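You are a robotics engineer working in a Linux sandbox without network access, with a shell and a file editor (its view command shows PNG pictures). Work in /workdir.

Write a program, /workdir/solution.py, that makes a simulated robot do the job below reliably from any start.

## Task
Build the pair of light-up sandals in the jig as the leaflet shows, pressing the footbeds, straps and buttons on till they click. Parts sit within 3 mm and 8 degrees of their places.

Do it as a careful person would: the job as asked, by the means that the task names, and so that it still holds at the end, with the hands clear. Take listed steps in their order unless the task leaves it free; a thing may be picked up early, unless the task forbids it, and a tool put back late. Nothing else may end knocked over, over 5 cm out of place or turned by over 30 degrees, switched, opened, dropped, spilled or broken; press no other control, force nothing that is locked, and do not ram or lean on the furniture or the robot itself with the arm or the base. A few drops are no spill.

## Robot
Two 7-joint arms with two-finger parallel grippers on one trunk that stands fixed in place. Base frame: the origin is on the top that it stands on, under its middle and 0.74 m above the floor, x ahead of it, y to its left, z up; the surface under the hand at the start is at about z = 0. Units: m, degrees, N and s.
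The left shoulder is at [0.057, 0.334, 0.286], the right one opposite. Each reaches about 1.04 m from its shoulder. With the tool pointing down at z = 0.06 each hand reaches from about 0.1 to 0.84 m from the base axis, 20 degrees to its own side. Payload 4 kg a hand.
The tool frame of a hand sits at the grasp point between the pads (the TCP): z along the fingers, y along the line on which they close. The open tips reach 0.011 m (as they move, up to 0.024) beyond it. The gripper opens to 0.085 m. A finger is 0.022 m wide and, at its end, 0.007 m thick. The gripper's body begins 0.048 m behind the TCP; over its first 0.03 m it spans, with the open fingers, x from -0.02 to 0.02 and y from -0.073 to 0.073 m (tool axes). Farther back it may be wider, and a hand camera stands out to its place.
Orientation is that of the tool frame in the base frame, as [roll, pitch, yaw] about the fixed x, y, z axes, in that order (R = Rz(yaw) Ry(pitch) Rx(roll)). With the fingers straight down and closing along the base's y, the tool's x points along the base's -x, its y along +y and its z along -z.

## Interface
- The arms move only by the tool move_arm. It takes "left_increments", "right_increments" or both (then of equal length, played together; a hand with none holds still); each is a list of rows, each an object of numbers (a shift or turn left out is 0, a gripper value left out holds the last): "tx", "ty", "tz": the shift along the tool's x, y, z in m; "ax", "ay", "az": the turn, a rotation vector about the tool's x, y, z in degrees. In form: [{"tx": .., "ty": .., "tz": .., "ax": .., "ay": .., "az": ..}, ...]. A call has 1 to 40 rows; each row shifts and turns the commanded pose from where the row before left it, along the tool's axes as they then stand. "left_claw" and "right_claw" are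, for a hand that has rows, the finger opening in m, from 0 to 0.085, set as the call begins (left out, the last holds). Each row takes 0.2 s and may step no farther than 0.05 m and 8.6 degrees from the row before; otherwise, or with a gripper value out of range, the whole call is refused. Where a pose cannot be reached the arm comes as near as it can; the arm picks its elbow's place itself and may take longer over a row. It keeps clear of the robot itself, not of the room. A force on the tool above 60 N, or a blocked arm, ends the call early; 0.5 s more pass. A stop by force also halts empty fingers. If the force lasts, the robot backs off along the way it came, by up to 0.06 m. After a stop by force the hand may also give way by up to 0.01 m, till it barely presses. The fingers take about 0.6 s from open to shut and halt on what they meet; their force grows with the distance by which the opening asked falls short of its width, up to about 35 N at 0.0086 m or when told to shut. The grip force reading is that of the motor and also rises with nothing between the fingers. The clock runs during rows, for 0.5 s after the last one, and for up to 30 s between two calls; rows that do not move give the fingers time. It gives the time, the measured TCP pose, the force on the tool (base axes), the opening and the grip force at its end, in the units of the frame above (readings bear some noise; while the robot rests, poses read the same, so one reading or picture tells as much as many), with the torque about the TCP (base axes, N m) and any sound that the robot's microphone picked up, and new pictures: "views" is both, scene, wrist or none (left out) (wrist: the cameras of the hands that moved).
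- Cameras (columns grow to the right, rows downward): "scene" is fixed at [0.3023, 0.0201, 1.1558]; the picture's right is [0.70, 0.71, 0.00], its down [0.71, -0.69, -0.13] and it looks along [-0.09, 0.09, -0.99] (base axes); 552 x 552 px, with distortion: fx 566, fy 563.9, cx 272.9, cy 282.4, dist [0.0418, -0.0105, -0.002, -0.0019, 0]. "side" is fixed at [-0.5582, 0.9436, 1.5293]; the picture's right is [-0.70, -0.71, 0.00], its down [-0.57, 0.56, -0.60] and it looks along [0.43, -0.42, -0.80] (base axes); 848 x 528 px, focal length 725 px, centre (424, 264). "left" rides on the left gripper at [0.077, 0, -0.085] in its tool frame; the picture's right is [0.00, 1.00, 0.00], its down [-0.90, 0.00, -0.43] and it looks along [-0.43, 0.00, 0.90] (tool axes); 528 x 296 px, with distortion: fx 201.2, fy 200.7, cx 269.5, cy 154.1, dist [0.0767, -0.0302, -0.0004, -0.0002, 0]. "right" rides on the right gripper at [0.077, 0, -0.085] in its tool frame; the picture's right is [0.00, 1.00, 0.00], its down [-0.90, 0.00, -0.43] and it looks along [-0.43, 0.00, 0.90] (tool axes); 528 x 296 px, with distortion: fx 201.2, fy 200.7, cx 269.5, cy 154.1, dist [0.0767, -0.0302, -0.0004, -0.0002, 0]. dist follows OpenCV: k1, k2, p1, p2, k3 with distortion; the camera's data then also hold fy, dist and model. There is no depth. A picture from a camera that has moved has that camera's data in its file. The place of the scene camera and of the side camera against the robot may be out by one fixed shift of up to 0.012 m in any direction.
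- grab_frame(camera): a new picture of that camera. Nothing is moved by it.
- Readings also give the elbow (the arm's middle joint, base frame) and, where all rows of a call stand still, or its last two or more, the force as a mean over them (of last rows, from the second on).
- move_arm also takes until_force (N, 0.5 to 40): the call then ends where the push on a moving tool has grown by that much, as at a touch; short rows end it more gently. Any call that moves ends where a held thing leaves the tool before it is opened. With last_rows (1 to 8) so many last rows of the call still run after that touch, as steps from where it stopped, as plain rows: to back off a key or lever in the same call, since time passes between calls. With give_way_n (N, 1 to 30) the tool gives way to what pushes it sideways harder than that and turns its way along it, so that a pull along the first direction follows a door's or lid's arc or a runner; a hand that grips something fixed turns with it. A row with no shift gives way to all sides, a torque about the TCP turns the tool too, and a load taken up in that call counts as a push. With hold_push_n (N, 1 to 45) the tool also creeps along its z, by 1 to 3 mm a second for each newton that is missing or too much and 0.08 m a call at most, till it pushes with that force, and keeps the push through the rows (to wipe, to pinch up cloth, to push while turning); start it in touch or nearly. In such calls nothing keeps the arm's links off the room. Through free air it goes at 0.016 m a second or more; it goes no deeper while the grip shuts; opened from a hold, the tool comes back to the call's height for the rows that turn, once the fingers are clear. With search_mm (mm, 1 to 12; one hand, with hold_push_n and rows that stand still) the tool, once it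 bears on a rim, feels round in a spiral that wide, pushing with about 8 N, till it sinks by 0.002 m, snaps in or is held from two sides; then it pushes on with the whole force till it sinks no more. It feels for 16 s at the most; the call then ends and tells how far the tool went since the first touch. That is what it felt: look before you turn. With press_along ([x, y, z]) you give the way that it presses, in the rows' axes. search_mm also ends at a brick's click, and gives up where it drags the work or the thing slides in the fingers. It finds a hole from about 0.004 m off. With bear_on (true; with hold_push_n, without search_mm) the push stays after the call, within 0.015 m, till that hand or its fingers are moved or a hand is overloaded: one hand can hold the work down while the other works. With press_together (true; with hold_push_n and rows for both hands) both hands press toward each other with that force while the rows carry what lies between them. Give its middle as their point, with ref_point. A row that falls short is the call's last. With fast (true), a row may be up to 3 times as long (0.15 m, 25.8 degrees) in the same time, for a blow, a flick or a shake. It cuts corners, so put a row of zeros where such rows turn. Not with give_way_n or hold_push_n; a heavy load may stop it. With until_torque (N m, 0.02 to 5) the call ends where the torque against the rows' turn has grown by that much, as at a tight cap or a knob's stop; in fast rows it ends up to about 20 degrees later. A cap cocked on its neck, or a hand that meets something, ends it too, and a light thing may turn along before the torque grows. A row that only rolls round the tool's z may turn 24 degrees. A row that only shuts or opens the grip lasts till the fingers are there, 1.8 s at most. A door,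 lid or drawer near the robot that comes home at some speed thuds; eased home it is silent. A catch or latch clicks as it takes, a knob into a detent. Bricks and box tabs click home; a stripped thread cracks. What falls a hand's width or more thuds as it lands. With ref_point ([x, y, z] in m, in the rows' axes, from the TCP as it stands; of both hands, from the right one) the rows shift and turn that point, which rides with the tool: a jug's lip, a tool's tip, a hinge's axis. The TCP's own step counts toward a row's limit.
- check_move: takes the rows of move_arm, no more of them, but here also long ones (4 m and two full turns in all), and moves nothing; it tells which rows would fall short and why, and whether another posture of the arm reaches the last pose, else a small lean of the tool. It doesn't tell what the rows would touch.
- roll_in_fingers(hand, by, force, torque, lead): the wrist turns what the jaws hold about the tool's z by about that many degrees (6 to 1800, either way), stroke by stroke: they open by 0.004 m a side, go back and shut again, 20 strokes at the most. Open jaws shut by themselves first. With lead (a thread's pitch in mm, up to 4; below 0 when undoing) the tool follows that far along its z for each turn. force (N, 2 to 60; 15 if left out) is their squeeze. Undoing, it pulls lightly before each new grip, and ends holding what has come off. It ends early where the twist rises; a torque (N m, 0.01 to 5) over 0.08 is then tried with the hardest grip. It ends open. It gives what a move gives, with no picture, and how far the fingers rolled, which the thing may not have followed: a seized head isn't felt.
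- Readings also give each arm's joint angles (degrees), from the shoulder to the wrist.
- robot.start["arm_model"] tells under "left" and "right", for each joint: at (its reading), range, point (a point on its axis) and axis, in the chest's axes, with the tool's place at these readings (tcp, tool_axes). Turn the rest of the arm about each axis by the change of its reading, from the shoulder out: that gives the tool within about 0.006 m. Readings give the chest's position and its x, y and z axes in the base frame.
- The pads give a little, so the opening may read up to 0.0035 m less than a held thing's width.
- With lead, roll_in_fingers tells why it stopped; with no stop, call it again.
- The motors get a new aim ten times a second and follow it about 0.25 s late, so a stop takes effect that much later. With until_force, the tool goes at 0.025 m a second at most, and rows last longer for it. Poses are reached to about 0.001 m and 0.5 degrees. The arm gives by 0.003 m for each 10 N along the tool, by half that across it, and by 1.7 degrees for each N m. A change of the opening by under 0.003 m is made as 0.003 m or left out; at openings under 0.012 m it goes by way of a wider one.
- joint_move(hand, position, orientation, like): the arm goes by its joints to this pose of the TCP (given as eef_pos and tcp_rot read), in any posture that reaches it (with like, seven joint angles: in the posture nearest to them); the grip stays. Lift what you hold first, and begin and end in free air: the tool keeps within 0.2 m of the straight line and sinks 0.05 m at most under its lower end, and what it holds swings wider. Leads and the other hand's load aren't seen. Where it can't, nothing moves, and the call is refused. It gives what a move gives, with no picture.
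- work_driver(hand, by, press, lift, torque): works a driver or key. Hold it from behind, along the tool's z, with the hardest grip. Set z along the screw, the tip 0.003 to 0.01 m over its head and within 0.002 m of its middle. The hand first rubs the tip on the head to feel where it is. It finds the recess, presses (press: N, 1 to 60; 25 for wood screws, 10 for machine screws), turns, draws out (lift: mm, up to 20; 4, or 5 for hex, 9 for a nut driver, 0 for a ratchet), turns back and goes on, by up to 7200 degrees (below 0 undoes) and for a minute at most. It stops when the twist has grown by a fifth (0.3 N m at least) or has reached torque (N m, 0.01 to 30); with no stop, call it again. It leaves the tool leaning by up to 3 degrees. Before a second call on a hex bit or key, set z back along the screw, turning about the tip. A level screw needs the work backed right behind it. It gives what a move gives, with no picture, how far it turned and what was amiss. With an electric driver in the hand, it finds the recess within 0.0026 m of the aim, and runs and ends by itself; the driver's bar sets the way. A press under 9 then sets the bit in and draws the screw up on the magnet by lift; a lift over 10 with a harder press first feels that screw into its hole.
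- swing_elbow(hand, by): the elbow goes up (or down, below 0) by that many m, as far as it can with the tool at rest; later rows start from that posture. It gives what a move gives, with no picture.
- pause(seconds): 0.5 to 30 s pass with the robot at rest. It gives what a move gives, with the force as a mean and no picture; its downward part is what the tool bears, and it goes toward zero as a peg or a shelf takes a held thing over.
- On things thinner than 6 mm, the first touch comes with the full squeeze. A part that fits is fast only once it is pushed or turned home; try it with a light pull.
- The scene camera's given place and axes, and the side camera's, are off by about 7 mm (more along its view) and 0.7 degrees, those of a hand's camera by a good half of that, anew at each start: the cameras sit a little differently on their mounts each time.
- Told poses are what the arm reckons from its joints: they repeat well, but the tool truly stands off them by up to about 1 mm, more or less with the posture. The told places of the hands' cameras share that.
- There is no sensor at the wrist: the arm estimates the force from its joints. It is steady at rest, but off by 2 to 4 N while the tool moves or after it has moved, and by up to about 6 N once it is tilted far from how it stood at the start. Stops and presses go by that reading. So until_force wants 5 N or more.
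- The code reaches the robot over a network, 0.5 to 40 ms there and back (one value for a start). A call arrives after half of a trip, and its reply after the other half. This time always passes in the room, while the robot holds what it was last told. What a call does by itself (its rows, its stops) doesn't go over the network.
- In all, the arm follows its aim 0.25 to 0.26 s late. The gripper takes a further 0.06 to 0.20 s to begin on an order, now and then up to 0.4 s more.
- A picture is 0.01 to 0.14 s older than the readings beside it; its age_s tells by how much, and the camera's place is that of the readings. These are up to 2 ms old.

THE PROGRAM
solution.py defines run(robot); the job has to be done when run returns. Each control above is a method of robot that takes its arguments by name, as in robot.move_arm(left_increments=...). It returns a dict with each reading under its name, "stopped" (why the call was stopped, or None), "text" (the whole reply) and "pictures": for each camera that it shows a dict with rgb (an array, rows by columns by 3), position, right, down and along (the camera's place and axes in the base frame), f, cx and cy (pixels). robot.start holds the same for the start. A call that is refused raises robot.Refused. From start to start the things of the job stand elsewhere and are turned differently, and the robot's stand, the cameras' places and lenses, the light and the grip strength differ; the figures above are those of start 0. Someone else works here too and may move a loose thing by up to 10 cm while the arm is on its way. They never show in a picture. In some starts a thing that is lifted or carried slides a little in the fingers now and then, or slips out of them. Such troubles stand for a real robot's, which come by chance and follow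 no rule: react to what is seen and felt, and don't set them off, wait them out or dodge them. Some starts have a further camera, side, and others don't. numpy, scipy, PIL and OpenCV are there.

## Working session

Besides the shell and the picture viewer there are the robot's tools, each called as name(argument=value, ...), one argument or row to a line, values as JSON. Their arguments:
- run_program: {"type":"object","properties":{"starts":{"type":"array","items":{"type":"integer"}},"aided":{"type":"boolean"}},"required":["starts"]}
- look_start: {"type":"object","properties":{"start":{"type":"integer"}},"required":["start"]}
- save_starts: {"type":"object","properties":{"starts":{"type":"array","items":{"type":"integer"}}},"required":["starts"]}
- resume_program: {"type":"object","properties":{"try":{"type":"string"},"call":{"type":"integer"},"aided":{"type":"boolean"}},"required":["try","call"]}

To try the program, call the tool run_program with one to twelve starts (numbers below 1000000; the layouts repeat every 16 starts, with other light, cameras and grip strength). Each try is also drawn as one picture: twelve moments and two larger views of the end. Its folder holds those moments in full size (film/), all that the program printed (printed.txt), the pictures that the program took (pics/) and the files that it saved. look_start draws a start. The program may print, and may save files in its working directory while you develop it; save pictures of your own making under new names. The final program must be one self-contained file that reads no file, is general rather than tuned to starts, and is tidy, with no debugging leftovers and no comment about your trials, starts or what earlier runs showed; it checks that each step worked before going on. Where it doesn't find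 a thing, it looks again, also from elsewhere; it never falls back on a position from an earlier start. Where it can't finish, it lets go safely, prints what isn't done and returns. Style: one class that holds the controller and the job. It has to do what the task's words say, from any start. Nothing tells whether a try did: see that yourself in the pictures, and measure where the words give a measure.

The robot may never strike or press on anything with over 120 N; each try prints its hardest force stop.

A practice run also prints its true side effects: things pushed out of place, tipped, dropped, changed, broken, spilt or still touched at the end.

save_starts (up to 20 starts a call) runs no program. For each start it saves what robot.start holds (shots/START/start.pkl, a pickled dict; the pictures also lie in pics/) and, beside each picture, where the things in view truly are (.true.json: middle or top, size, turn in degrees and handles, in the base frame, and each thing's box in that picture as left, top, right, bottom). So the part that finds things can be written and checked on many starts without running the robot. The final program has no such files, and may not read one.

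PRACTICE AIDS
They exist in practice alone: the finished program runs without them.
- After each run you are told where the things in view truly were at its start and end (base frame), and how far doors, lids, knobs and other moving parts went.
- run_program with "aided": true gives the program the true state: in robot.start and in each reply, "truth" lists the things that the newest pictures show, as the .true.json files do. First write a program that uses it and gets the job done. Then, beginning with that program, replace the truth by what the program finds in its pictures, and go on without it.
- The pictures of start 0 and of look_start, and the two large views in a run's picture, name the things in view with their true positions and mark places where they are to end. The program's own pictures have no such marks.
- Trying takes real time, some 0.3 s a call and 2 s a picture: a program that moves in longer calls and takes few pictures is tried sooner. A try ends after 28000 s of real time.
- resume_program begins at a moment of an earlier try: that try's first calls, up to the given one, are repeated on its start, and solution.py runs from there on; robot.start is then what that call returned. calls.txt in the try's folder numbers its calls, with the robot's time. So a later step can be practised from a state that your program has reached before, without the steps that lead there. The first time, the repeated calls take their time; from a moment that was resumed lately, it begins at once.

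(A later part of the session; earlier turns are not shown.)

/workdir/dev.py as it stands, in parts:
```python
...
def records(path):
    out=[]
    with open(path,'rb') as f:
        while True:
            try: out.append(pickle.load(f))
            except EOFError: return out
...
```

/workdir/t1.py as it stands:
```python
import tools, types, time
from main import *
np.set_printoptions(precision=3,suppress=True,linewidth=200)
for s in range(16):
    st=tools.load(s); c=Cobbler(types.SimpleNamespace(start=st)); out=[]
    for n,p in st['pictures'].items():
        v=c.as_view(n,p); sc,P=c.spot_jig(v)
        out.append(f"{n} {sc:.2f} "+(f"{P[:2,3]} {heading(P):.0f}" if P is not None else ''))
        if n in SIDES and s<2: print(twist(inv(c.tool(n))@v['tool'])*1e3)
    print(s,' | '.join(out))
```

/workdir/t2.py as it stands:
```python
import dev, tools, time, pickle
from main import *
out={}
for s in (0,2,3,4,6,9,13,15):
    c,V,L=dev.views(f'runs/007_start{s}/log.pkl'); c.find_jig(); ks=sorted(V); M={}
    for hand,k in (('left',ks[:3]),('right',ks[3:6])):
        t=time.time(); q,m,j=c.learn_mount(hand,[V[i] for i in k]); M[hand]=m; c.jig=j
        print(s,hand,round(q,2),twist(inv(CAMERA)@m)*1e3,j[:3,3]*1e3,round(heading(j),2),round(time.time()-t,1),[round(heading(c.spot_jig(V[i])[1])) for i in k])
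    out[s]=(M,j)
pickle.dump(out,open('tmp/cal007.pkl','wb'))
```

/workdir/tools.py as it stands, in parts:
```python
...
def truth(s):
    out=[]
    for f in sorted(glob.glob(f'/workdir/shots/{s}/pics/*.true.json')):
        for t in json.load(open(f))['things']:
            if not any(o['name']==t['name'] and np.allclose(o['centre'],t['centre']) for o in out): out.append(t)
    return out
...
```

```bash
cd /workdir && cat src/5_find.py src/9_end.py dev.py tools.py t3.py t4.py solution.py
```

```text
    # ------------------------------------------------------------ finding the jig

    def spot_jig(self, view):
        """The jig's rough pose in this picture and its score: a dark plate with two light nests."""
        cell = 0.004
        xs, ys = np.arange(-0.1, 0.65, cell), np.arange(-0.6, 0.6, cell)
        grid = np.stack([*np.meshgrid(xs, ys), np.full((len(ys), len(xs)), JIG_TOP / 1000)], -1)
        rgb = cv2.remap(view["rgb"], self.project(view, grid).astype(np.float32), None, cv2.INTER_LINEAR)
        grey = rgb.max(2)
        seen = grey > 0
        if seen.mean() < 0.05:
            return 0.0, None
        dark = np.clip(3.6 - 5 * grey / np.median(grey[seen]), -1, 1) * seen
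        best = 0.0, None
        for yaw in range(-102, -77, 3):
            def area(outline):
                corners = level(outline, 0) @ turn(Z, yaw).T / (1000 * cell) + 50
                return cv2.fillPoly(np.zeros((101, 101), np.float32), [np.int32(np.round(corners[:, :2]))], 1)

            plate, around = area(oblong(*np.multiply(JIG_HALF, 2))), area(oblong(*np.multiply(JIG_HALF, 2.3)))
            nests = sum(area(sole_outline(side) + [x, 0]) for side, x in NEST_X.items())
            pattern = sum(weight * mask / mask.sum() for weight, mask in
                          ((0.5, plate - nests), (-0.3, nests), (-0.2, around - plate)))
            score = cv2.filter2D(dark, -1, pattern, borderType=cv2.BORDER_CONSTANT)
            row, column = np.unravel_index(score.argmax(), score.shape)
            if score.max() > best[0]:
                best = float(score.max()), frame([xs[column], ys[row], 0], yaw=yaw)
        return best

    def vantage(self, hands, target, distance, bearing=None):
        """A picture of the target from a wrist camera that has a free sight of it, best along this bearing."""
        paths, costs = [], []
        for yaw in range(-180, 180, 30):
            for lean in (0, 15, -20):
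                tool = frame(rot=down(yaw, lean))
                sight = tool[:3, :3] @ turn(Y, -15) @ Z
                if (self.room_gap(target - np.outer(np.arange(0.03, distance, 0.02), sight)) > 0).all():
                    tool[:3, 3] = target - distance * sight - (tool @ CAMERA)[:3, 3]
                    paths.append([tool])
                    costs.append(abs(lean) / 60 + (0 if bearing is None else abs(wrap(yaw - bearing)) / 30))
        reached = paths and self.reach(hands, paths, np.array(costs), TRAVEL_FLOOR - 0.02)
        return self.look(reached[0]) if reached else None

    def find_jig(self):
        views = [self.as_view(name, picture) for name, picture in self.robot.start["pictures"].items()]
        for attempt in range(5):
            score, pose = best_of([self.spot_jig(view) for view in views])
            if score > 0.4:
                self.jig = pose
                return True
            self.jig = frame([0.22, 0, 0], yaw=-90) if pose is None else pose
            view = self.vantage(["left"], np.array([0.22, 0.15 * (-1) ** attempt, 0]), 0.45, 45 * attempt)
            views = [self.look("scene")] + [view] * (view is not None)
        return False

    def learn_mount(self, hand, views):
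        """How the hand's camera really sits and where the jig is, from the fingers and the jig in these views."""
        def fingers(mount):
            return [(view, view["tool"] @ mount, *view["hiders"][0], []) for view in views]

        def everything(mount, jig):
            return fingers(mount) + [(view, view["tool"] @ mount, self.jig_model, jig, view["hiders"]) for view in views]

        results = []
        for shift in 0.005 * np.vstack([np.zeros(3), np.eye(3), -np.eye(3), 2 * Z, -2 * Z]):
            guess = self.mount[hand] @ frame(shift)
            delta, quality = self.adjust(lambda d: fingers(guess @ nudge(d)), np.repeat([0.008, 0.002], 3), (12, 6, 3, 2))
            results.append((quality, guess @ nudge(delta)))
        mount, results = best_of(results)[1], []
        sigma = np.array([0.003] * 3 + [0.015] * 3 + [0.01, 0.01, 0.002, 1e-6, 1e-6, 0.1])
        for view in views:
            jig = self.spot_jig(dict(view, camera=view["tool"] @ mount))[1]
            jig = self.jig if jig is None else jig
            delta, quality = self.adjust(lambda d: everything(mount @ nudge(d[:6]), jig @ nudge(d[6:])), sigma,
                                         (8, 8, 5, 3, 2))
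            results.append((quality, mount @ nudge(delta[:6]), jig @ nudge(delta[6:])))
        return best_of(results)

    def calibrate(self, hand):
        views = []
        for bearings in ((0, 100, -100), (50, -50, 180)):
            views += filter(None, [self.vantage([hand], self.jig[:3, 3], 0.25, bearing) for bearing in bearings])
            quality, mount, jig = self.learn_mount(hand, views) if views else (0, None, None)
            if quality > (0.75 if len(views) < 4 else 0.5):
                self.mount[hand], self.jig = mount, jig
                for view in views:
                    self.take_stock(dict(view, camera=view["tool"] @ mount))
                return True
        return False

    # ------------------------------------------------------------ finding the parts

    @staticmethod
    def darkness(view, covered):
        """From 0 to 1: how much darker than the bench around it each grey spot is."""
        grey = view["rgb"].max(2)
        plain = (np.ptp(view["rgb"], axis=2) < 0.15 * grey + 8) & ~covered
        bench = np.float32(plain & (grey > 0.6 * np.median(grey[~covered])))
        around = cv2.blur(grey * bench, (61, 61)) / (cv2.blur(bench, (61, 61)) + 1e-3)
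        return np.clip(0.5 + 4 * (0.62 - grey / (around + 1)), 0, 1) * plain

    def patches(self, view, mask, covered):
        """The mask's patches that lie whole on the bench; those close together count as one."""
        count, ids, stats, middles = cv2.connectedComponentsWithStats(np.uint8(mask))
        edge = np.pad(covered[1:-1, 1:-1], 1, constant_values=True)
        eye, groups = view["camera"][:3, 3], []
        for i in sorted(range(1, count), key=lambda i: -stats[i, 4]):
            place = self.on_level(view, middles[i], 0.01)
            across, ahead, _ = carry(inv(self.jig), place)
            if stats[i, 4] > 3 and abs(across) < 0.65 and -0.38 < ahead < 0.35 and length(place - eye) < 0.55:
                near = [members for first, members in groups if length(first - place) < 0.016]
                near[0].append(i) if near else groups.append((place, [i]))
        for place, members in groups:
            patch = np.isin(ids, members)
            if not (patch & edge).any() and self.room_gap(np.linspace(place, eye, 20)).min() > -0.015:
                yield patch

    def lay_over(self, view, model, pose, seen, window, centred):
        """How well the model's colours cover those seen in the window; if centred, it is first shifted onto them."""
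        labels = self.draw(view, [(model, pose)], window, 2 if max(window[2:]) > 50 else 4)
        drawn = cv2.blur(cv2.resize(TINTS[labels], window[2:], interpolation=cv2.INTER_AREA), (3, 3))
        if length(drawn).sum() < 1:
            return 0.0, pose
        if centred:
            ours, theirs = (middle_of(length(image)) + window[:2] for image in (drawn, seen))
            drawn = cv2.warpAffine(drawn, np.c_[np.eye(2), theirs - ours], window[2:])
            z = carry(pose, model["dots"])[:, 2].mean()
            pose = frame(self.on_level(view, theirs, z) - self.on_level(view, ours, z)) @ pose
        return 1 - 1.5 * length(drawn - seen).sum() / (length(drawn) + length(seen)).sum(), pose

    def recognise(self, view, kinds, tint, patch):
        """(score, kind, pose) for each of these kinds that may be what makes the patch."""
        left, top, width, height = cv2.boundingRect(np.uint8(patch))
        pad = max(width, height) // 3 + 4
        window = (left - pad, top - pad, width + 2 * pad, height + 2 * pad)
        seen = np.float32(tint * cv2.dilate(np.uint8(patch), np.ones((3, 3)))[..., None])
        seen = cv2.blur(cv2.warpAffine(seen, np.c_[np.eye(2), -np.array(window[:2])], window[2:]), (2, 2))
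        for kind in kinds:
            model, turns, guesses = kind["model"], kind["period"] > 30, []
            place = self.on_level(view, middle_of(np.float32(patch)), model["dots"][:, 2].mean()) * [1, 1, 0]
            for yaw in range(0, kind["period"], 12) if turns else [0]:
                pose = frame(place, yaw=yaw) @ frame(-model["dots"].mean(0) * [1, 1, 0])
                size = np.ptp(self.project(view, carry(pose, model["dots"][::3])), axis=0)
                if (abs(size - [width, height]) < 0.3 * size.max() + 3).all():
                    guesses.append(self.lay_over(view, model, pose, seen, window, True))
            for overlap, pose in sorted(guesses, key=lambda guess: -guess[0])[:2]:
                if overlap > 0.15:
                    pose, quality = self.fit(view, model, pose, (5, 5, 0, 0, 0, 15 * turns), (4, 3, 2))
                    yield (2 * self.lay_over(view, model, pose, seen, window, False)[0] + quality) / 3, kind, pose

    def recognise_outsole(self, view, kinds, patch):
        """(score, kind, pose) for each outsole whose round pocket may be this patch."""
        place = self.on_level(view, middle_of(np.float32(patch)), 0.01) * [1, 1, 0]
        scale = view["focal"][0] / length(place - view["camera"][:3, 3])
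        if not 0.012 < math.sqrt(patch.sum()) / scale < 0.045:
            return
        spots = np.array([(x, y, BED_FLOOR) for y in (-20, -11, -2, -50, -62) for x in (-18, 0, 18)]) / 1000
        guesses = []
        for yaw in range(0, 360, 4):
            pose = frame(place, yaw=yaw) @ frame([0, -0.0415, 0])
            at = np.float32(self.project(view, carry(pose, spots))).reshape(-1, 3, 2)
            grey = cv2.remap(view["rgb"], at, None, cv2.INTER_LINEAR).min(2)
            guesses.append(((grey[:, ::2].min(1) - grey[:, 1]).mean() / (grey.mean() + 20), pose))
        contrast, pose = best_of(guesses)
        for kind in kinds if contrast > 0.3 else []:
            fitted, quality = self.fit(view, kind["model"], pose, (5, 5, 0, 0, 0, 8), (6, 4, 3, 2))
            yield quality, kind, fitted

    def detect(self, view):
        """The loose parts that this picture shows."""
        def silhouette(things, grow):
            return cv2.dilate(np.uint8(self.draw(view, things) > 0), np.ones((grow, grow))) > 0

        hue, saturation, value = np.moveaxis(cv2.cvtColor(view["rgb"], cv2.COLOR_RGB2HSV), 2, 0)
        saturation = saturation * value / (value + 15)
        tint = np.dstack([np.cos(np.radians(hue)), np.sin(np.radians(hue)), 0 * hue])
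        tint *= np.clip((saturation - 0.1) / 0.4, 0, 1)[..., None]
        covered, parts = silhouette(view["hiders"], 7), []
        for family, (low, high, least) in FAMILIES.items():
            kinds = [kind for kind in self.kinds.values() if kind["family"] == family]
            mask = ((hue - low) % 360 < (high - low) % 360) & (saturation > least)
            if family == "dark":
                things = [(part["kind"]["model"], part["pose"]) for part in parts + self.loose
                          if part["kind"]["family"] != family]
                dark = self.darkness(view, covered | silhouette([(self.jig_model["plate"], self.jig), *things], 3))
                mask, tint = dark > 0.5, dark[..., None] * Z
            for patch in self.patches(view, mask, covered):
                results = list(self.recognise_outsole(view, kinds, patch) if family == "brown"
                               else self.recognise(view, kinds, tint, patch))
                if results and best_of(results)[0] > 0.3:
                    score, kind, pose = best_of(results)
                    parts.append(dict(kind=kind, pose=pose, score=score, far=length((pose - view["camera"])[:3, 3])))
        return parts

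    def take_stock(self, view):
        pass

    def survey(self, sweep):
        """Look over the whole bench; every sweep looks from other directions."""
        for across in (-0.47, -0.25, 0.25, 0.47):
            for ahead in (-0.15, 0.1):
                target = carry(self.jig, np.array([across, ahead, 0]))
                view = self.vantage(SIDES, target, 0.36)
                if view is not None:
                    self.take_stock(view)


def run(robot):
    Cobbler(robot).build()
"""Recording wrapper and replay robot (development only)."""
import pickle, sys, traceback, numpy as np
np.set_printoptions(precision=2,suppress=True,linewidth=220)
class Recorder:
    def __init__(s,robot):
        s._r=robot; s.start=robot.start; s.Refused=robot.Refused; s._f=open('log.pkl','wb'); pickle.dump(('start',{},robot.start),s._f); s.n=0
    def __getattr__(s,name):
        def call(**kw):
            s.n+=1
            try: out=getattr(s._r,name)(**kw)
            except s.Refused as e:
                pickle.dump((name,kw,str(e)),s._f); s._f.flush(); raise
            pickle.dump((name,kw,out),s._f); s._f.flush(); return out
        return call
def records(path):
    out=[]
    with open(path,'rb') as f:
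        while True:
            try: out.append(pickle.load(f))
            except EOFError: return out
class End(BaseException): pass
class Replay:
    class Refused(Exception): pass
        s.log=records(path); s.start=s.log[0][2]; s.n=0
    def __getattr__(s,name):
        def call(**kw):
            s.n+=1
            if s.n>=len(s.log) or s.log[s.n][0]!=name: raise End(f'call {s.n}: {name}')
            out=s.log[s.n][2]
            if isinstance(out,str): raise s.Refused(out)
            return out
        return call
import types, cv2
def views(path,mounts=None):
    """Cobbler and {call number: view} of a recorded run."""
    import main
    L=records(path); c=main.Cobbler(types.SimpleNamespace(start=L[0][2])); V={}
    if mounts: c.mount.update(mounts)
    for i,(n,kw,out) in enumerate(L):
        if isinstance(out,str): continue
        if 'left_eef_pos' in out: c.reading=out
        if n=='grab_frame': V[i]=c.as_view(kw['camera'],out['pictures'][kw['camera']])
    return c,V,L
def overlay(c,v,things,centre=None,half=(264,148),scale=2,others=(),cam=None,colors=[(0,255,0),(255,0,255),(255,255,0),(0,255,255)]):
    from main import inv,carry
    cam=v['camera'] if cam is None else cam
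    ctr=np.array([264,148.]) if centre is None else c.pixels(v,carry(inv(cam),np.array(centre,float))); half=np.broadcast_to(half,2)
    M=np.array([[scale,0,(half[0]-ctr[0])*scale],[0,scale,(half[1]-ctr[1])*scale]])
    im=cv2.warpAffine(v['rgb'],M,(int(2*half[0]*scale),int(2*half[1]*scale)),flags=cv2.INTER_CUBIC).clip(0,255).astype(np.uint8)
    for k,(m,P) in enumerate(things):
        p=c.outline(v,m,inv(cam)@P,[(a,inv(cam)@b) for a,b in others if a is not m])[0]; at=c.pixels(v,carry(inv(cam)@P,p))
        for a in at@M[:,:2].T+M[:,2]: cv2.circle(im,tuple(np.round(a*16).astype(int).tolist()),12,colors[k%len(colors)],-1,cv2.LINE_AA,4)
    return im
import pickle, json, numpy as np, cv2, glob
def load(s):
    return pickle.load(open(f'/workdir/shots/{s}/start.pkl','rb'))
def truth(s):
    out=[]
    for f in sorted(glob.glob(f'/workdir/shots/{s}/pics/*.true.json')):
        for t in json.load(open(f))['things']:
            if not any(o['name']==t['name'] and np.allclose(o['centre'],t['centre']) for o in out): out.append(t)
    return out
def save(name,rgb,scale=1):
    if scale!=1: rgb=cv2.resize(rgb,None,fx=scale,fy=scale,interpolation=cv2.INTER_CUBIC)
    cv2.imwrite(f'/workdir/tmp/{name}.png',rgb[...,::-1])
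def ray(p,uv):
    K=np.array([[p['f'],0,p['cx']],[0,p.get('fy',p['f']),p['cy']],[0,0,1.]])
    n=cv2.undistortPoints(np.array(uv,float).reshape(-1,1,2),K,np.array(p.get('dist',np.zeros(5)),float)).reshape(-1,2)
    return n[:,:1]*p['right']+n[:,1:]*p['down']+p['along']
def onplane(p,uv,z=0):
    d=ray(p,uv); return p['position']+d*((z-p['position'][2])/d[:,2])[:,None]
def tri(obs):
    A=np.zeros((3,3));b=np.zeros(3)
    for p,uv in obs:
        d=ray(p,uv)[0];d/=np.linalg.norm(d);M=np.eye(3)-np.outer(d,d);A+=M;b+=M@p['position']
    return np.linalg.solve(A,b)
def project(p,X):
    d=np.asarray(X,float)-p['position']; z=d@p['along']; x=d@p['right']/z; y=d@p['down']/z
    k=p.get('dist',np.zeros(5)); r=x*x+y*y; g=1+k[0]*r+k[1]*r*r+k[4]*r**3
    u=x*g+2*k[2]*x*y+k[3]*(r+2*x*x); v=y*g+k[2]*(r+2*y*y)+2*k[3]*x*y
    bad=(z<=0)|(r>2.6)
    return np.where(bad[...,None],-1e4,np.stack([p['cx']+p['f']*u,p['cy']+p.get('fy',p['f'])*v],-1))
def rectify(p,x0,x1,y0,y1,res,z=0):
    xs=np.arange(x1,x0,-res);ys=np.arange(y1,y0,-res)
    X=np.stack(list(np.meshgrid(xs,ys,indexing='ij'))+[np.full((len(xs),len(ys)),z)],-1)
    uv=project(p,X).astype(np.float32)
    return cv2.remap(p['rgb'],uv[...,0],uv[...,1],cv2.INTER_LINEAR)
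def crop(s,X,half,scale,size=None):
    c=project(s,np.array(X,float)); M=np.array([[scale,0,half*scale-c[0]*scale],[0,scale,half*scale-c[1]*scale]])
    return cv2.warpAffine(s['rgb'],M,(int(2*half*scale),)*2,flags=cv2.INTER_CUBIC)
def grid(ims,n):
    ims=list(ims)+[np.zeros_like(ims[0])]*(-len(ims)%n)
    return np.vstack([np.hstack(ims[i:i+n]) for i in range(0,len(ims),n)])
import dev, tools, time, pickle, sys
from main import *
cal=pickle.load(open('tmp/cal007.pkl','rb'))
for s in map(int,sys.argv[1:]):
    c,V,L=dev.views(f'runs/007_start{s}/log.pkl',cal[s][0]); c.jig=cal[s][1]; T=tools.truth(s); groups=[]; t=time.time()
    for i,v in V.items():
        if v['name'] not in SIDES: continue
        for p in c.detect(v):
            p['view']=i
            g=[g for g in groups if length(g[0]['pose'][:2,3]-p['pose'][:2,3])<0.025 and g[0]['kind']['family']==p['kind']['family']]
            g[0].append(p) if g else groups.append([p])
    print('== start',s,round((time.time()-t)/len(V),2),'s/view')
    for g in sorted(groups,key=lambda g:g[0]['kind']['name']):
        t=[t for t in T if length(np.array(t['centre'][:2])-g[0]['pose'][:2,3])<0.02]
        def d(p):
            if t: 
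                e=length(np.array(t[0]['centre'][:2])-p['pose'][:2,3])*1e3; a=wrap(heading(p['pose'])-t[0]['yaw'],p['kind']['period'])*(p['kind']['period']>30)
                bad=e>4 or abs(a)>8 or p['kind']['name']!=t[0]['name']
                return f"{p['score']:.2f}"+(f"[v{p['view']} {p['kind']['name'][:6]} {e:.0f}mm {a:.0f}d]" if bad else '')
            return f"{p['score']:.2f}"+('' if p['kind'] is g[0]['kind'] else f"[v{p['view']} {p['kind']['name'][:6]}]")
        print(t[0]['name'] if t else '?? '+g[0]['kind']['name']+str((g[0]['pose'][:2,3]*1e3).round())+f" v{g[0]['view']}",' '.join(d(p) for p in g))
        for x in t: x['hit']=1
    print('MISSED',[(t['name'],t['centre']) for t in T if 'hit' not in t])
import dev, tools, time, pickle, sys
from main import *
cal=pickle.load(open('tmp/cal007.pkl','rb'))
s=int(sys.argv[1])
c,V,L=dev.views(f'runs/007_start{s}/log.pkl',cal[s][0]); c.jig=cal[s][1]
ims=[]
for i in map(int,sys.argv[2:]):
    v=V[i]; P=c.detect(v)
    im=dev.overlay(c,v,[(p['kind']['model'],p['pose']) for p in P],scale=1.5,colors=[(255,255,255)])
    for p in P: cv2.putText(im,f"{p['kind']['name'][:7]} {p['score']:.2f}",tuple((c.project(v,p['pose'][:3,3])*1.5+[10,0]).astype(int).tolist()),0,0.4,(255,255,0))
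    ims.append(im)
tools.save('a',tools.grid(ims,2))
import sys; sys.path.insert(0,'/workdir')
from main import *
import dev
def run(robot):
    c=Cobbler(dev.Recorder(robot)); f=open('out.txt','w')
    c.find_jig(); c.park('right'); c.calibrate('left'); h='left'
    c.vantage([h],c.jig[:3,3],0.22,0)
    c.move(h,raised(c.aim[h],-0.06),rest=2); base=c.aim[h].copy(); t=np.zeros(3)
    for d in [(0,0,0)]*2+[(3,0,0)]*6+[(0,3,0)]*6+[(0,0,-10)]*8+[(-3,-3,0)]*6:
        t=t+np.array(d)*1e-4
        c.move(h,frame(t)@base,rest=1); v=c.look(h)
        w=dict(v,camera=c.aim[h]@c.mount[h],hiders=[(v['hiders'][0][0],c.aim[h])])
        P,q=c.fit(w,c.jig_model,c.jig,(5,5,5,0,0,0),(3,2,2))
        print('aim',t*1e3,'reading',(c.tool(h)-c.aim[h])[:3,3]*1e3,'camera',(v['tool']-c.aim[h])[:3,3]*1e3,'seen',(c.jig-P)[:3,3]*1e3,round(q,2),file=f)
    f.close()
```

View /workdir/start0/pics/000_scene.png

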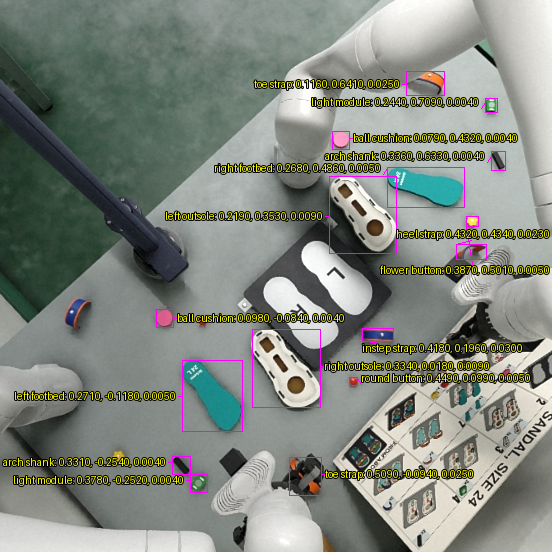

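```bash
cd /workdir && ls runs runs/007_start0 runs/007_start0/* | head -80; ls tmp; python3 - <<'E'
import tools
for t in tools.truth(0): print(t)
E
```

```text
runs/007_start0/calls.txt
runs/007_start0/film.png
runs/007_start0/log.pkl
runs/007_start0/printed.txt
runs/007_start0/solution.py

runs:
002_start5
003_start0
004_start0
005_start0
006_start0
007_start0
007_start13
007_start15
007_start2
007_start3
007_start4
007_start6
007_start9
008_start4

runs/007_start0:
calls.txt
film
film.png
log.pkl
pics
printed.txt
solution.py

runs/007_start0/film:
00_0s.png
01_12s.png
02_18s.png
03_32s.png
04_54s.png
05_61s.png
06_85s.png
07_91s.png
08_102s.png
09_118s.png
10_126s.png
11_128s.png

runs/007_start0/pics:
000_left.json
000_left.png
000_right.json
000_right.png
000_scene.json
000_scene.png
000_side.json
000_side.png
011_left.json
011_left.png
014_left.json
014_left.png
017_left.json
017_left.png
023_right.json
023_right.png
026_right.json
026_right.png
029_right.json
029_right.png
035_left.json
035_left.png
038_left.json
038_left.png
041_left.json
041_left.png
043_left.json
043_left.png
047_left.json
047_left.png
049_left.json
049_left.png
052_left.json
052_left.png
a.png
b.png
cal007.pkl
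l0.png
leafA.png
leafB.png
leafC.png
mount0.pkl
mount1.pkl
rooms.png
scenes0.png
scenes1.png
scenes2.png
scenes3.png
side5.png
{'name': 'left outsole', 'centre': [0.219, 0.353, 0.009], 'size': [0.078, 0.174, 0.018], 'yaw': -96.0, 'tilt': 0, 'foot_top_z': [0.0, 0.018]}
{'name': 'light module', 'centre': [0.244, 0.709, 0.004], 'size': [0.02, 0.027, 0.009], 'yaw': -136.0, 'tilt': 0, 'foot_top_z': [0.0, 0.009]}
{'name': 'arch shank', 'centre': [0.336, 0.633, 0.004], 'size': [0.012, 0.038, 0.009], 'yaw': -110.0, 'tilt': 0, 'foot_top_z': [0.0, 0.009], 'box': [491, 2, 518, 31]}
{'name': 'ball cushion', 'centre': [0.079, 0.432, 0.004], 'size': [0.034, 0.034, 0.009], 'yaw': -171.0, 'tilt': 0, 'foot_top_z': [0.0, 0.009]}
{'name': 'right outsole', 'centre': [0.334, 0.018, 0.009], 'size': [0.078, 0.174, 0.018], 'yaw': -98.0, 'tilt': 0, 'foot_top_z': [0.0, 0.018], 'box': [75, -6, 139, 74]}
{'name': 'light module', 'centre': [0.378, -0.252, 0.004], 'size': [0.02, 0.027, 0.009], 'yaw': -174.0, 'tilt': 0, 'foot_top_z': [0.0, 0.009]}
{'name': 'arch shank', 'centre': [0.331, -0.254, 0.004], 'size': [0.012, 0.038, 0.009], 'yaw': -91.0, 'tilt': 0, 'foot_top_z': [0.0, 0.009]}
{'name': 'ball cushion', 'centre': [0.098, -0.084, 0.004], 'size': [0.034, 0.034, 0.009], 'yaw': 46.0, 'tilt': 0, 'foot_top_z': [0.0, 0.009]}
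{'name': 'left footbed', 'centre': [0.271, -0.118, 0.005], 'size': [0.059, 0.156, 0.01], 'yaw': -94.0, 'tilt': 0, 'foot_top_z': [0.0, 0.01], 'box': [-9, -5, 35, 24]}
{'name': 'toe strap', 'centre': [0.116, 0.641, 0.025], 'size': [0.071, 0.023, 0.05], 'yaw': -154.0, 'tilt': 0, 'foot_top_z': [0.0, 0.05]}
{'name': 'flower button', 'centre': [0.387, 0.501, 0.005], 'size': [0.022, 0.02, 0.01], 'yaw': -124.0, 'tilt': 0, 'foot_top_z': [0.0, 0.01], 'box': [403, 44, 419, 61]}
{'name': 'instep strap', 'centre': [0.418, 0.196, 0.03], 'size': [0.057, 0.023, 0.06], 'yaw': -137.0, 'tilt': 0, 'foot_top_z': [0.0, 0.061], 'box': [208, 56, 244, 91]}
{'name': 'round button', 'centre': [0.449, 0.099, 0.005], 'size': [0.016, 0.016, 0.01], 'yaw': -141.0, 'tilt': 0, 'foot_top_z': [0.0, 0.011], 'box': [170, 85, 182, 96]}
{'name': 'heel strap', 'centre': [0.432, 0.434, 0.023], 'size': [0.056, 0.037, 0.046], 'yaw': -68.0, 'tilt': 0, 'foot_top_z': [0.0, 0.046], 'box': [347, 70, 395, 103]}
{'name': 'right footbed', 'centre': [0.268, 0.486, 0.005], 'size': [0.059, 0.156, 0.01], 'yaw': -61.0, 'tilt': 0, 'foot_top_z': [0.0, 0.01], 'box': [407, -6, 456, 17]}
{'name': 'toe strap', 'centre': [0.509, -0.094, 0.025], 'size': [0.071, 0.023, 0.05], 'yaw': 177.0, 'tilt': 0, 'foot_top_z': [0.0, 0.05], 'box': [47, 102, 89, 143]}
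```

View /workdir/tmp/leafB.png

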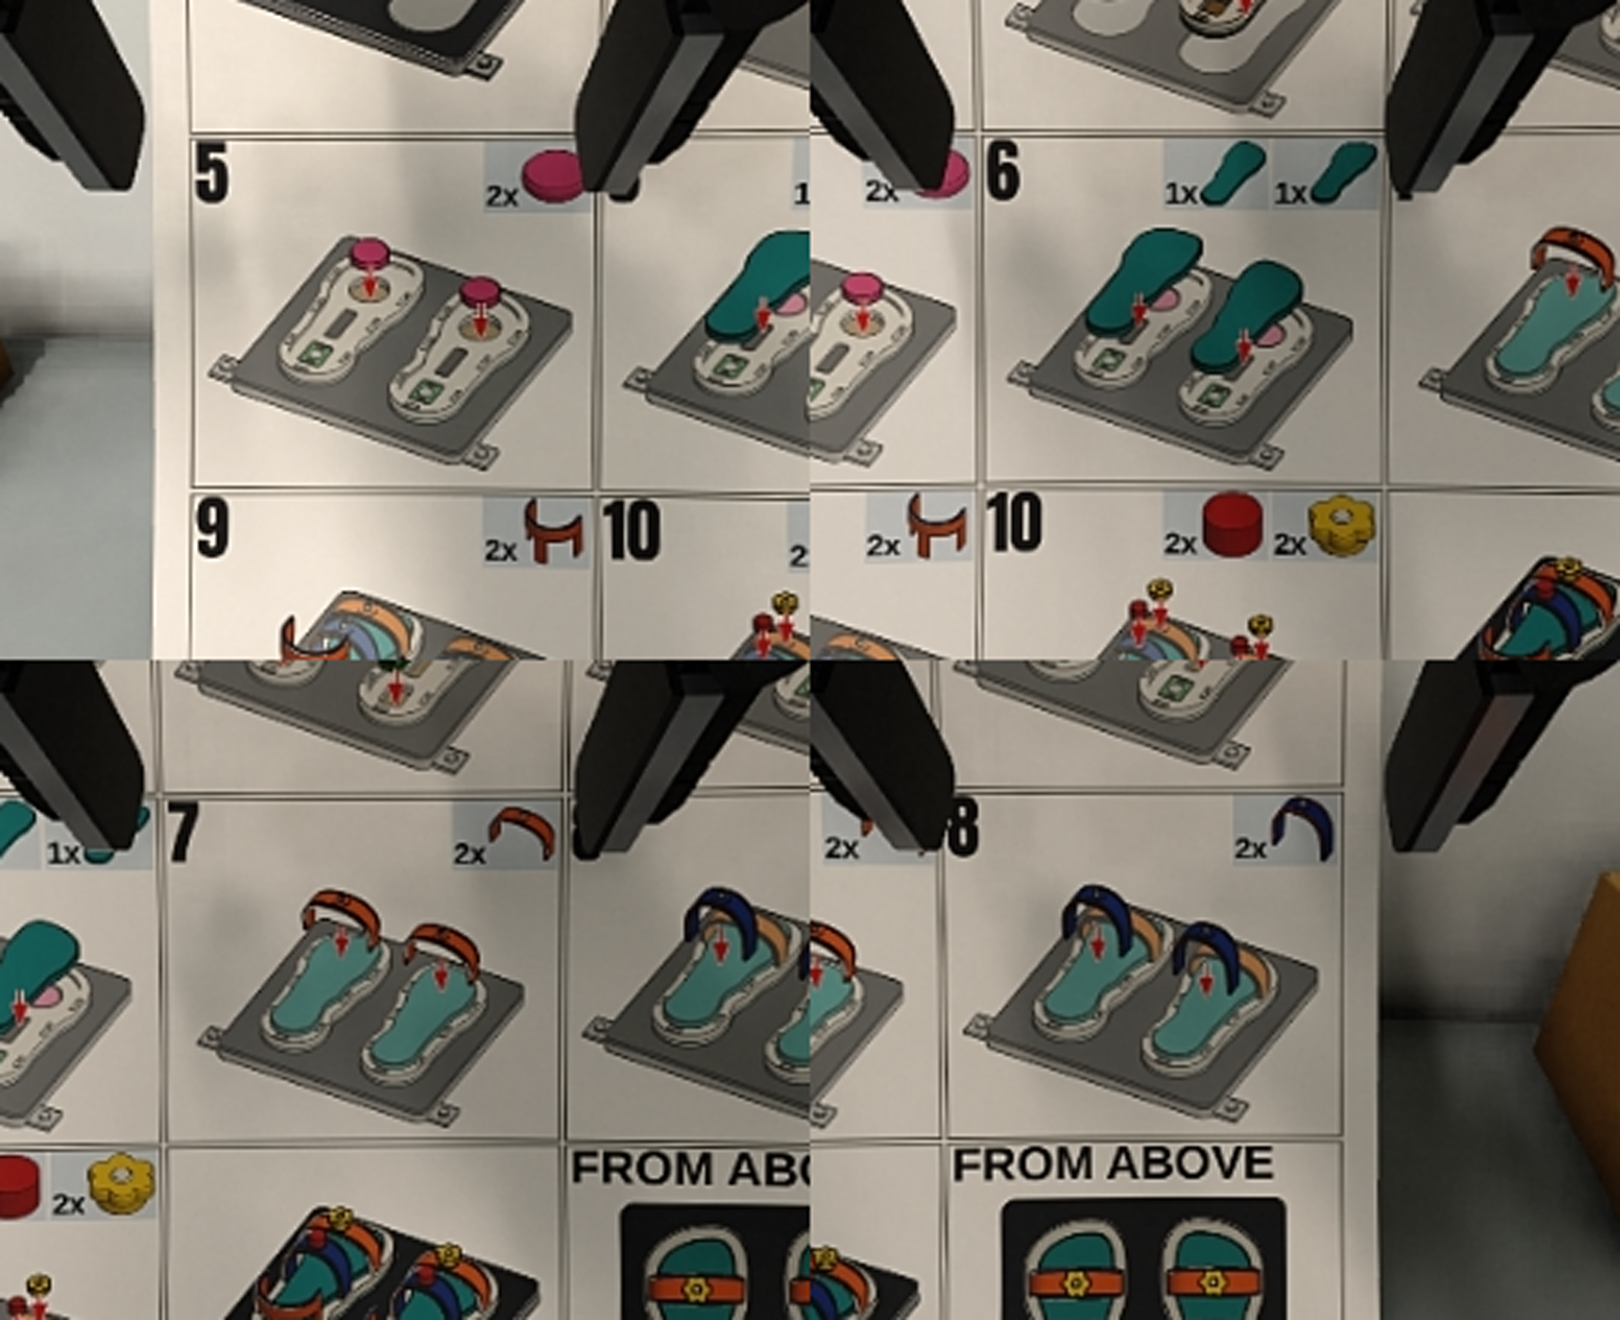

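View /workdir/tmp/leafC.png

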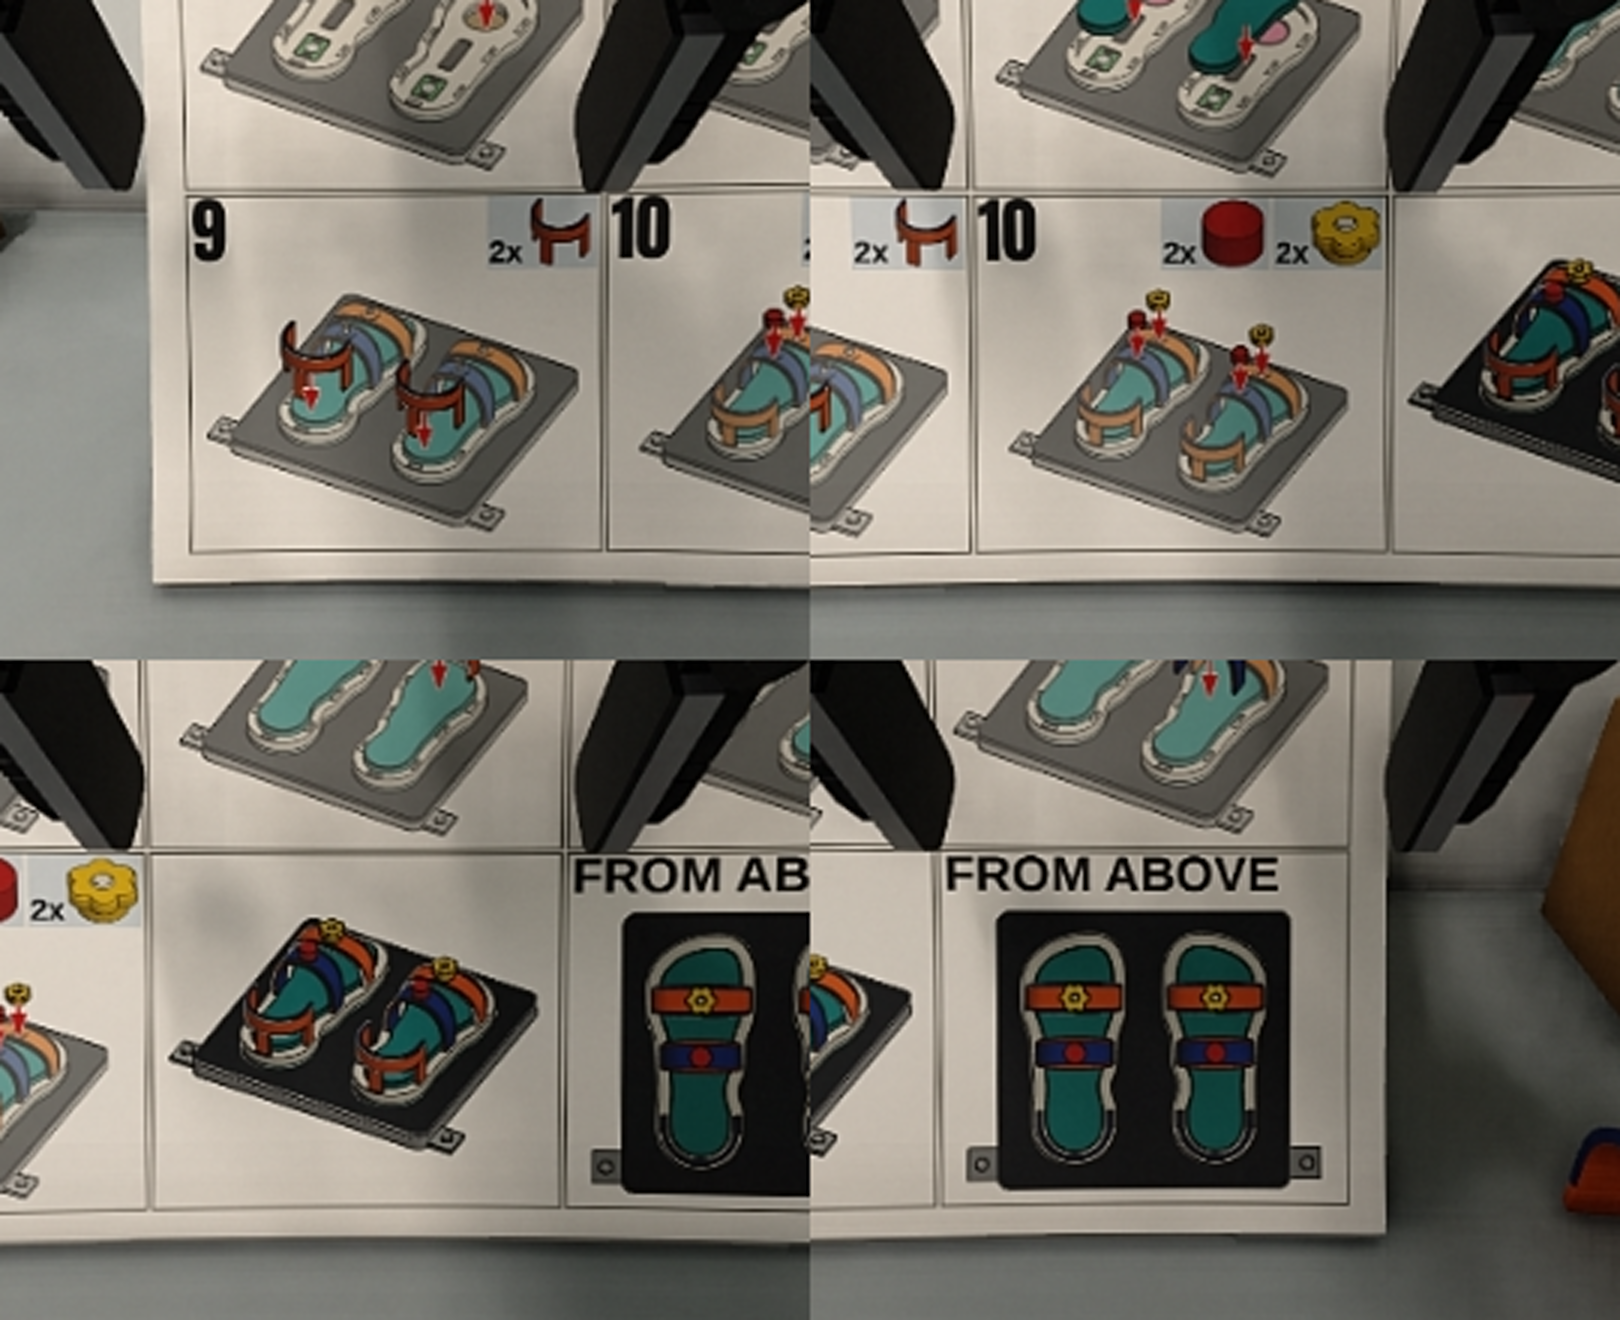

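```bash
cd /workdir && mkdir -p old && mv s[1-7].py t1.py t2.py t5.py kin.py lib.py models.py motion.py vision.py fitshape.py old/ 2>/dev/null; cat runs/008_start4/out.txt | cut -c1-150; python3 - <<'E'
import dev
L=dev.records('runs/006_start0/log.pkl')
for n,kw,out in L[-3:]:
    print(n,{k:(v if not isinstance(v,list) else len(v)) for k,v in kw.items()})
    if not isinstance(out,str): print(list(out.keys())); print(out['text'])
import numpy as np
print(np.array(L[0][2]['arm_model']['left']['range']))
E
```

```text
aim [0. 0. 0.] reading [-0.26 -0.16 -0.33] camera [-0.28 -0.14 -0.08] seen [-0.16 -0.75 -0.73] 0.85
aim [0. 0. 0.] reading [-0.26 -0.16 -0.43] camera [-0.29 -0.14 -0.09] seen [-0.21 -0.7  -0.83] 0.88
aim [0.3 0.  0. ] reading [-0.56 -0.16 -0.43] camera [-0.59 -0.14 -0.09] seen [-0.5  -0.71 -0.81] 0.87
aim [0.6 0.  0. ] reading [ 0.04  0.14 -0.13] camera [ 0.12 -0.23 -0.08] seen [ 0.23 -0.41 -0.8 ] 0.87
aim [0.9 0.  0. ] reading [-0.26  0.14 -0.13] camera [-0.17 -0.23 -0.08] seen [-0.09 -0.39 -0.85] 0.87
aim [1.2 0.  0. ] reading [-0.56  0.14 -0.13] camera [-0.47 -0.24 -0.08] seen [-0.4  -0.4  -0.83] 0.86
aim [1.5 0.  0. ] reading [-0.86  0.14 -0.13] camera [-0.77 -0.23 -0.08] seen [-0.7  -0.41 -0.83] 0.87
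aim [1.8 0.  0. ] reading [ 0.04 -0.36 -0.43] camera [ 0.21 -1.03 -0.29] seen [ 0.29 -0.98 -0.91] 0.88
aim [1.8 0.3 0. ] reading [ 0.04  0.44 -0.23] camera [-0.18 -0.13 -0.28] seen [ 0.01 -0.38 -0.87] 0.85
aim [1.8 0.6 0. ] reading [-0.06  0.14 -0.33] camera [-0.19 -0.42 -0.29] seen [-0.06 -0.67 -0.92] 0.89
aim [1.8 0.9 0. ] reading [-0.06 -0.16 -0.33] camera [-0.19 -0.72 -0.29] seen [-0.07 -0.94 -0.94] 0.88
aim [1.8 1.2 0. ] reading [-0.06 -0.46 -0.33] camera [-0.19 -1.02 -0.29] seen [-0.06 -1.26 -0.92] 0.87
aim [1.8 1.5 0. ] reading [-0.46  0.14 -0.33] camera [-0.6  -0.53 -0.1 ] seen [-0.31 -0.68 -0.89] 0.86
aim [1.8 1.8 0. ] reading [-0.46 -0.16 -0.43] camera [-0.6  -0.82 -0.2 ] seen [-0.35 -0.95 -0.96] 0.87
aim [ 1.8  1.8 -1. ] reading [-0.46 -0.46 -0.53] camera [-0.71 -0.5  -0.41] seen [-0.41 -0.93 -1.07] 0.88
aim [ 1.8  1.8 -2. ] reading [-0.46 -0.26 -0.53] camera [-0.6  -0.44 -0.3 ] seen [-0.31 -0.98 -1.07] 0.88
aim [ 1.8  1.8 -3. ] reading [-0.46 -0.26  0.67] camera [-0.59 -0.46  0.81] seen [-0.29 -1.    0.  ] 0.84
aim [ 1.8  1.8 -4. ] reading [-0.46 -0.26  0.57] camera [-0.4  -0.82  0.7 ] seen [-0.35 -0.93  0.03] 0.86
aim [ 1.8  1.8 -5. ] reading [-0.46 -0.36  0.47] camera [-0.6  -0.72  0.6 ] seen [-0.39 -0.9  -0.05] 0.87
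aim [ 1.8  1.8 -6. ] reading [-0.36 -0.26  0.47] camera [-0.39 -0.69  0.51] seen [-0.37 -0.89 -0.08] 0.88
aim [ 1.8  1.8 -7. ] reading [-0.36 -0.06  0.57] camera [-0.72 -0.61  0.29] seen [-0.44 -0.87 -0.17] 0.87
aim [ 1.8  1.8 -8. ] reading [-0.46 -0.06  0.67] camera [-0.6  -0.62  0.4 ] seen [-0.43 -0.85 -0.21] 0.86
aim [ 1.5  1.5 -8. ] reading [-0.16  0.14  0.77] camera [-0.3  -0.33  0.4 ] seen [-0.05 -0.61 -0.16] 0.87
aim [ 1.2  1.2 -8. ] reading [0.14 0.44 0.77] camera [ 0.   -0.03  0.4 ] seen [ 0.25 -0.32 -0.17] 0.86
aim [ 0.9  0.9 -8. ] reading [0.44 0.74 0.77] camera [0.3  0.27 0.4 ] seen [ 0.54 -0.01 -0.21] 0.86
aim [ 0.6  0.6 -8. ] reading [ 0.04 -0.16  0.47] camera [-0.1  -0.67  0.5 ] seen [ 0.14 -0.97 -0.27] 0.85
aim [ 0.3  0.3 -8. ] reading [0.34 0.14 0.57] camera [ 0.3  -0.38  0.6 ] seen [ 0.45 -0.68 -0.18] 0.87
aim [ 0.  0. -8.] reading [-0.46 -0.16  0.37] camera [-0.32 -0.53  0.39] seen [-0.28 -0.72 -0.26] 0.84Traceback (most recent call last):
  File "<stdin>", line 2, in <module>
  File "/workdir/dev.py", line 17, in records
    with open(path,'rb') as f:
         ~~~~^^^^^^^^^^^
FileNotFoundError: [Errno 2] No such file or directory: 'runs/006_start0/log.pkl'
```

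```bash
cd /workdir && python3 - <<'E'
import dev
L=dev.records('runs/008_start4/log.pkl')
for n,kw,out in L[-2:-1]:
    print(n,{k:(v if not isinstance(v,list) else len(v)) for k,v in kw.items()})
    if not isinstance(out,str): print(list(out.keys())); print(out['text'])
import numpy as np
print(np.array(L[0][2]['arm_model']['left']['range']).tolist())
E
cat runs/008_start4/printed.txt | tail -5; tail -3 runs/008_start4/calls.txt
```

```text
move_arm {'left_increments': 2}
['stopped', 'text', 'time', 'left_eef_pos', 'left_tcp_rot', 'left_contact_force', 'left_wrist_torque', 'left_gripper_width', 'left_finger_force', 'left_joint angles', 'left_elbow', 'right_eef_pos', 'right_tcp_rot', 'right_contact_force', 'right_wrist_torque', 'right_gripper_width', 'right_finger_force', 'right_joint angles', 'right_elbow', "left joints allow a turn about the tool's z of", 'chest position', 'chest axes', 'pictures']
time: 67.9
left_eef_pos: [0.2953, -0.0306, 0.06]
left_tcp_rot: [-180.0, 0.2, 179.9]
left_contact_force: [0.4, 1.1, -1.3]
left_wrist_torque: [-0.29, 0.16, 0.0]
left_gripper_width: 0.0851
left_finger_force: 0.1
left_joint angles: [55.8, 36.1, -1.4, 108.5, 1.7, 35.3, 121.8]
left_elbow: [0.2039, 0.128, 0.626]
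right_eef_pos: [0.3296, -0.3301, 0.4499]
right_tcp_rot: [179.8, 0.2, 179.8]
right_contact_force: [-1.2, -0.1, 0.4]
right_wrist_torque: [0.29, -0.45, -0.06]
right_gripper_width: 0.0851
right_finger_force: 0.1
right_joint angles: [-96.0, 14.1, -114.6, 84.2, 13.0, 101.3, 163.1]
right_elbow: [0.0349, -0.425, 0.6949]
left joints allow a turn about the tool's z of: [110.0, -360.0]
chest position: [-0.0002, 0.0001, 0.2858]
chest axes: [[1.0, 0.0, 0.0], [0.0, 1.0, 0.0], [0.0, 0.0, 1.0]]
[[-175.0, 175.0], [-126.0, 126.0], [-175.0, 175.0], [2.0, 145.0], [-175.0, 175.0], [-117.0, 117.0], [-175.0, 175.0]]
[23 s] calibrated left [ 0.66  0.18 -4.8  11.49  8.57  0.25] [275.9  -30.44  -0.37] -89.96686560925205 0.8779141104294479
64 66.9 s grab_frame
65 67.9 s move_arm
66 67.9 s grab_frame
```

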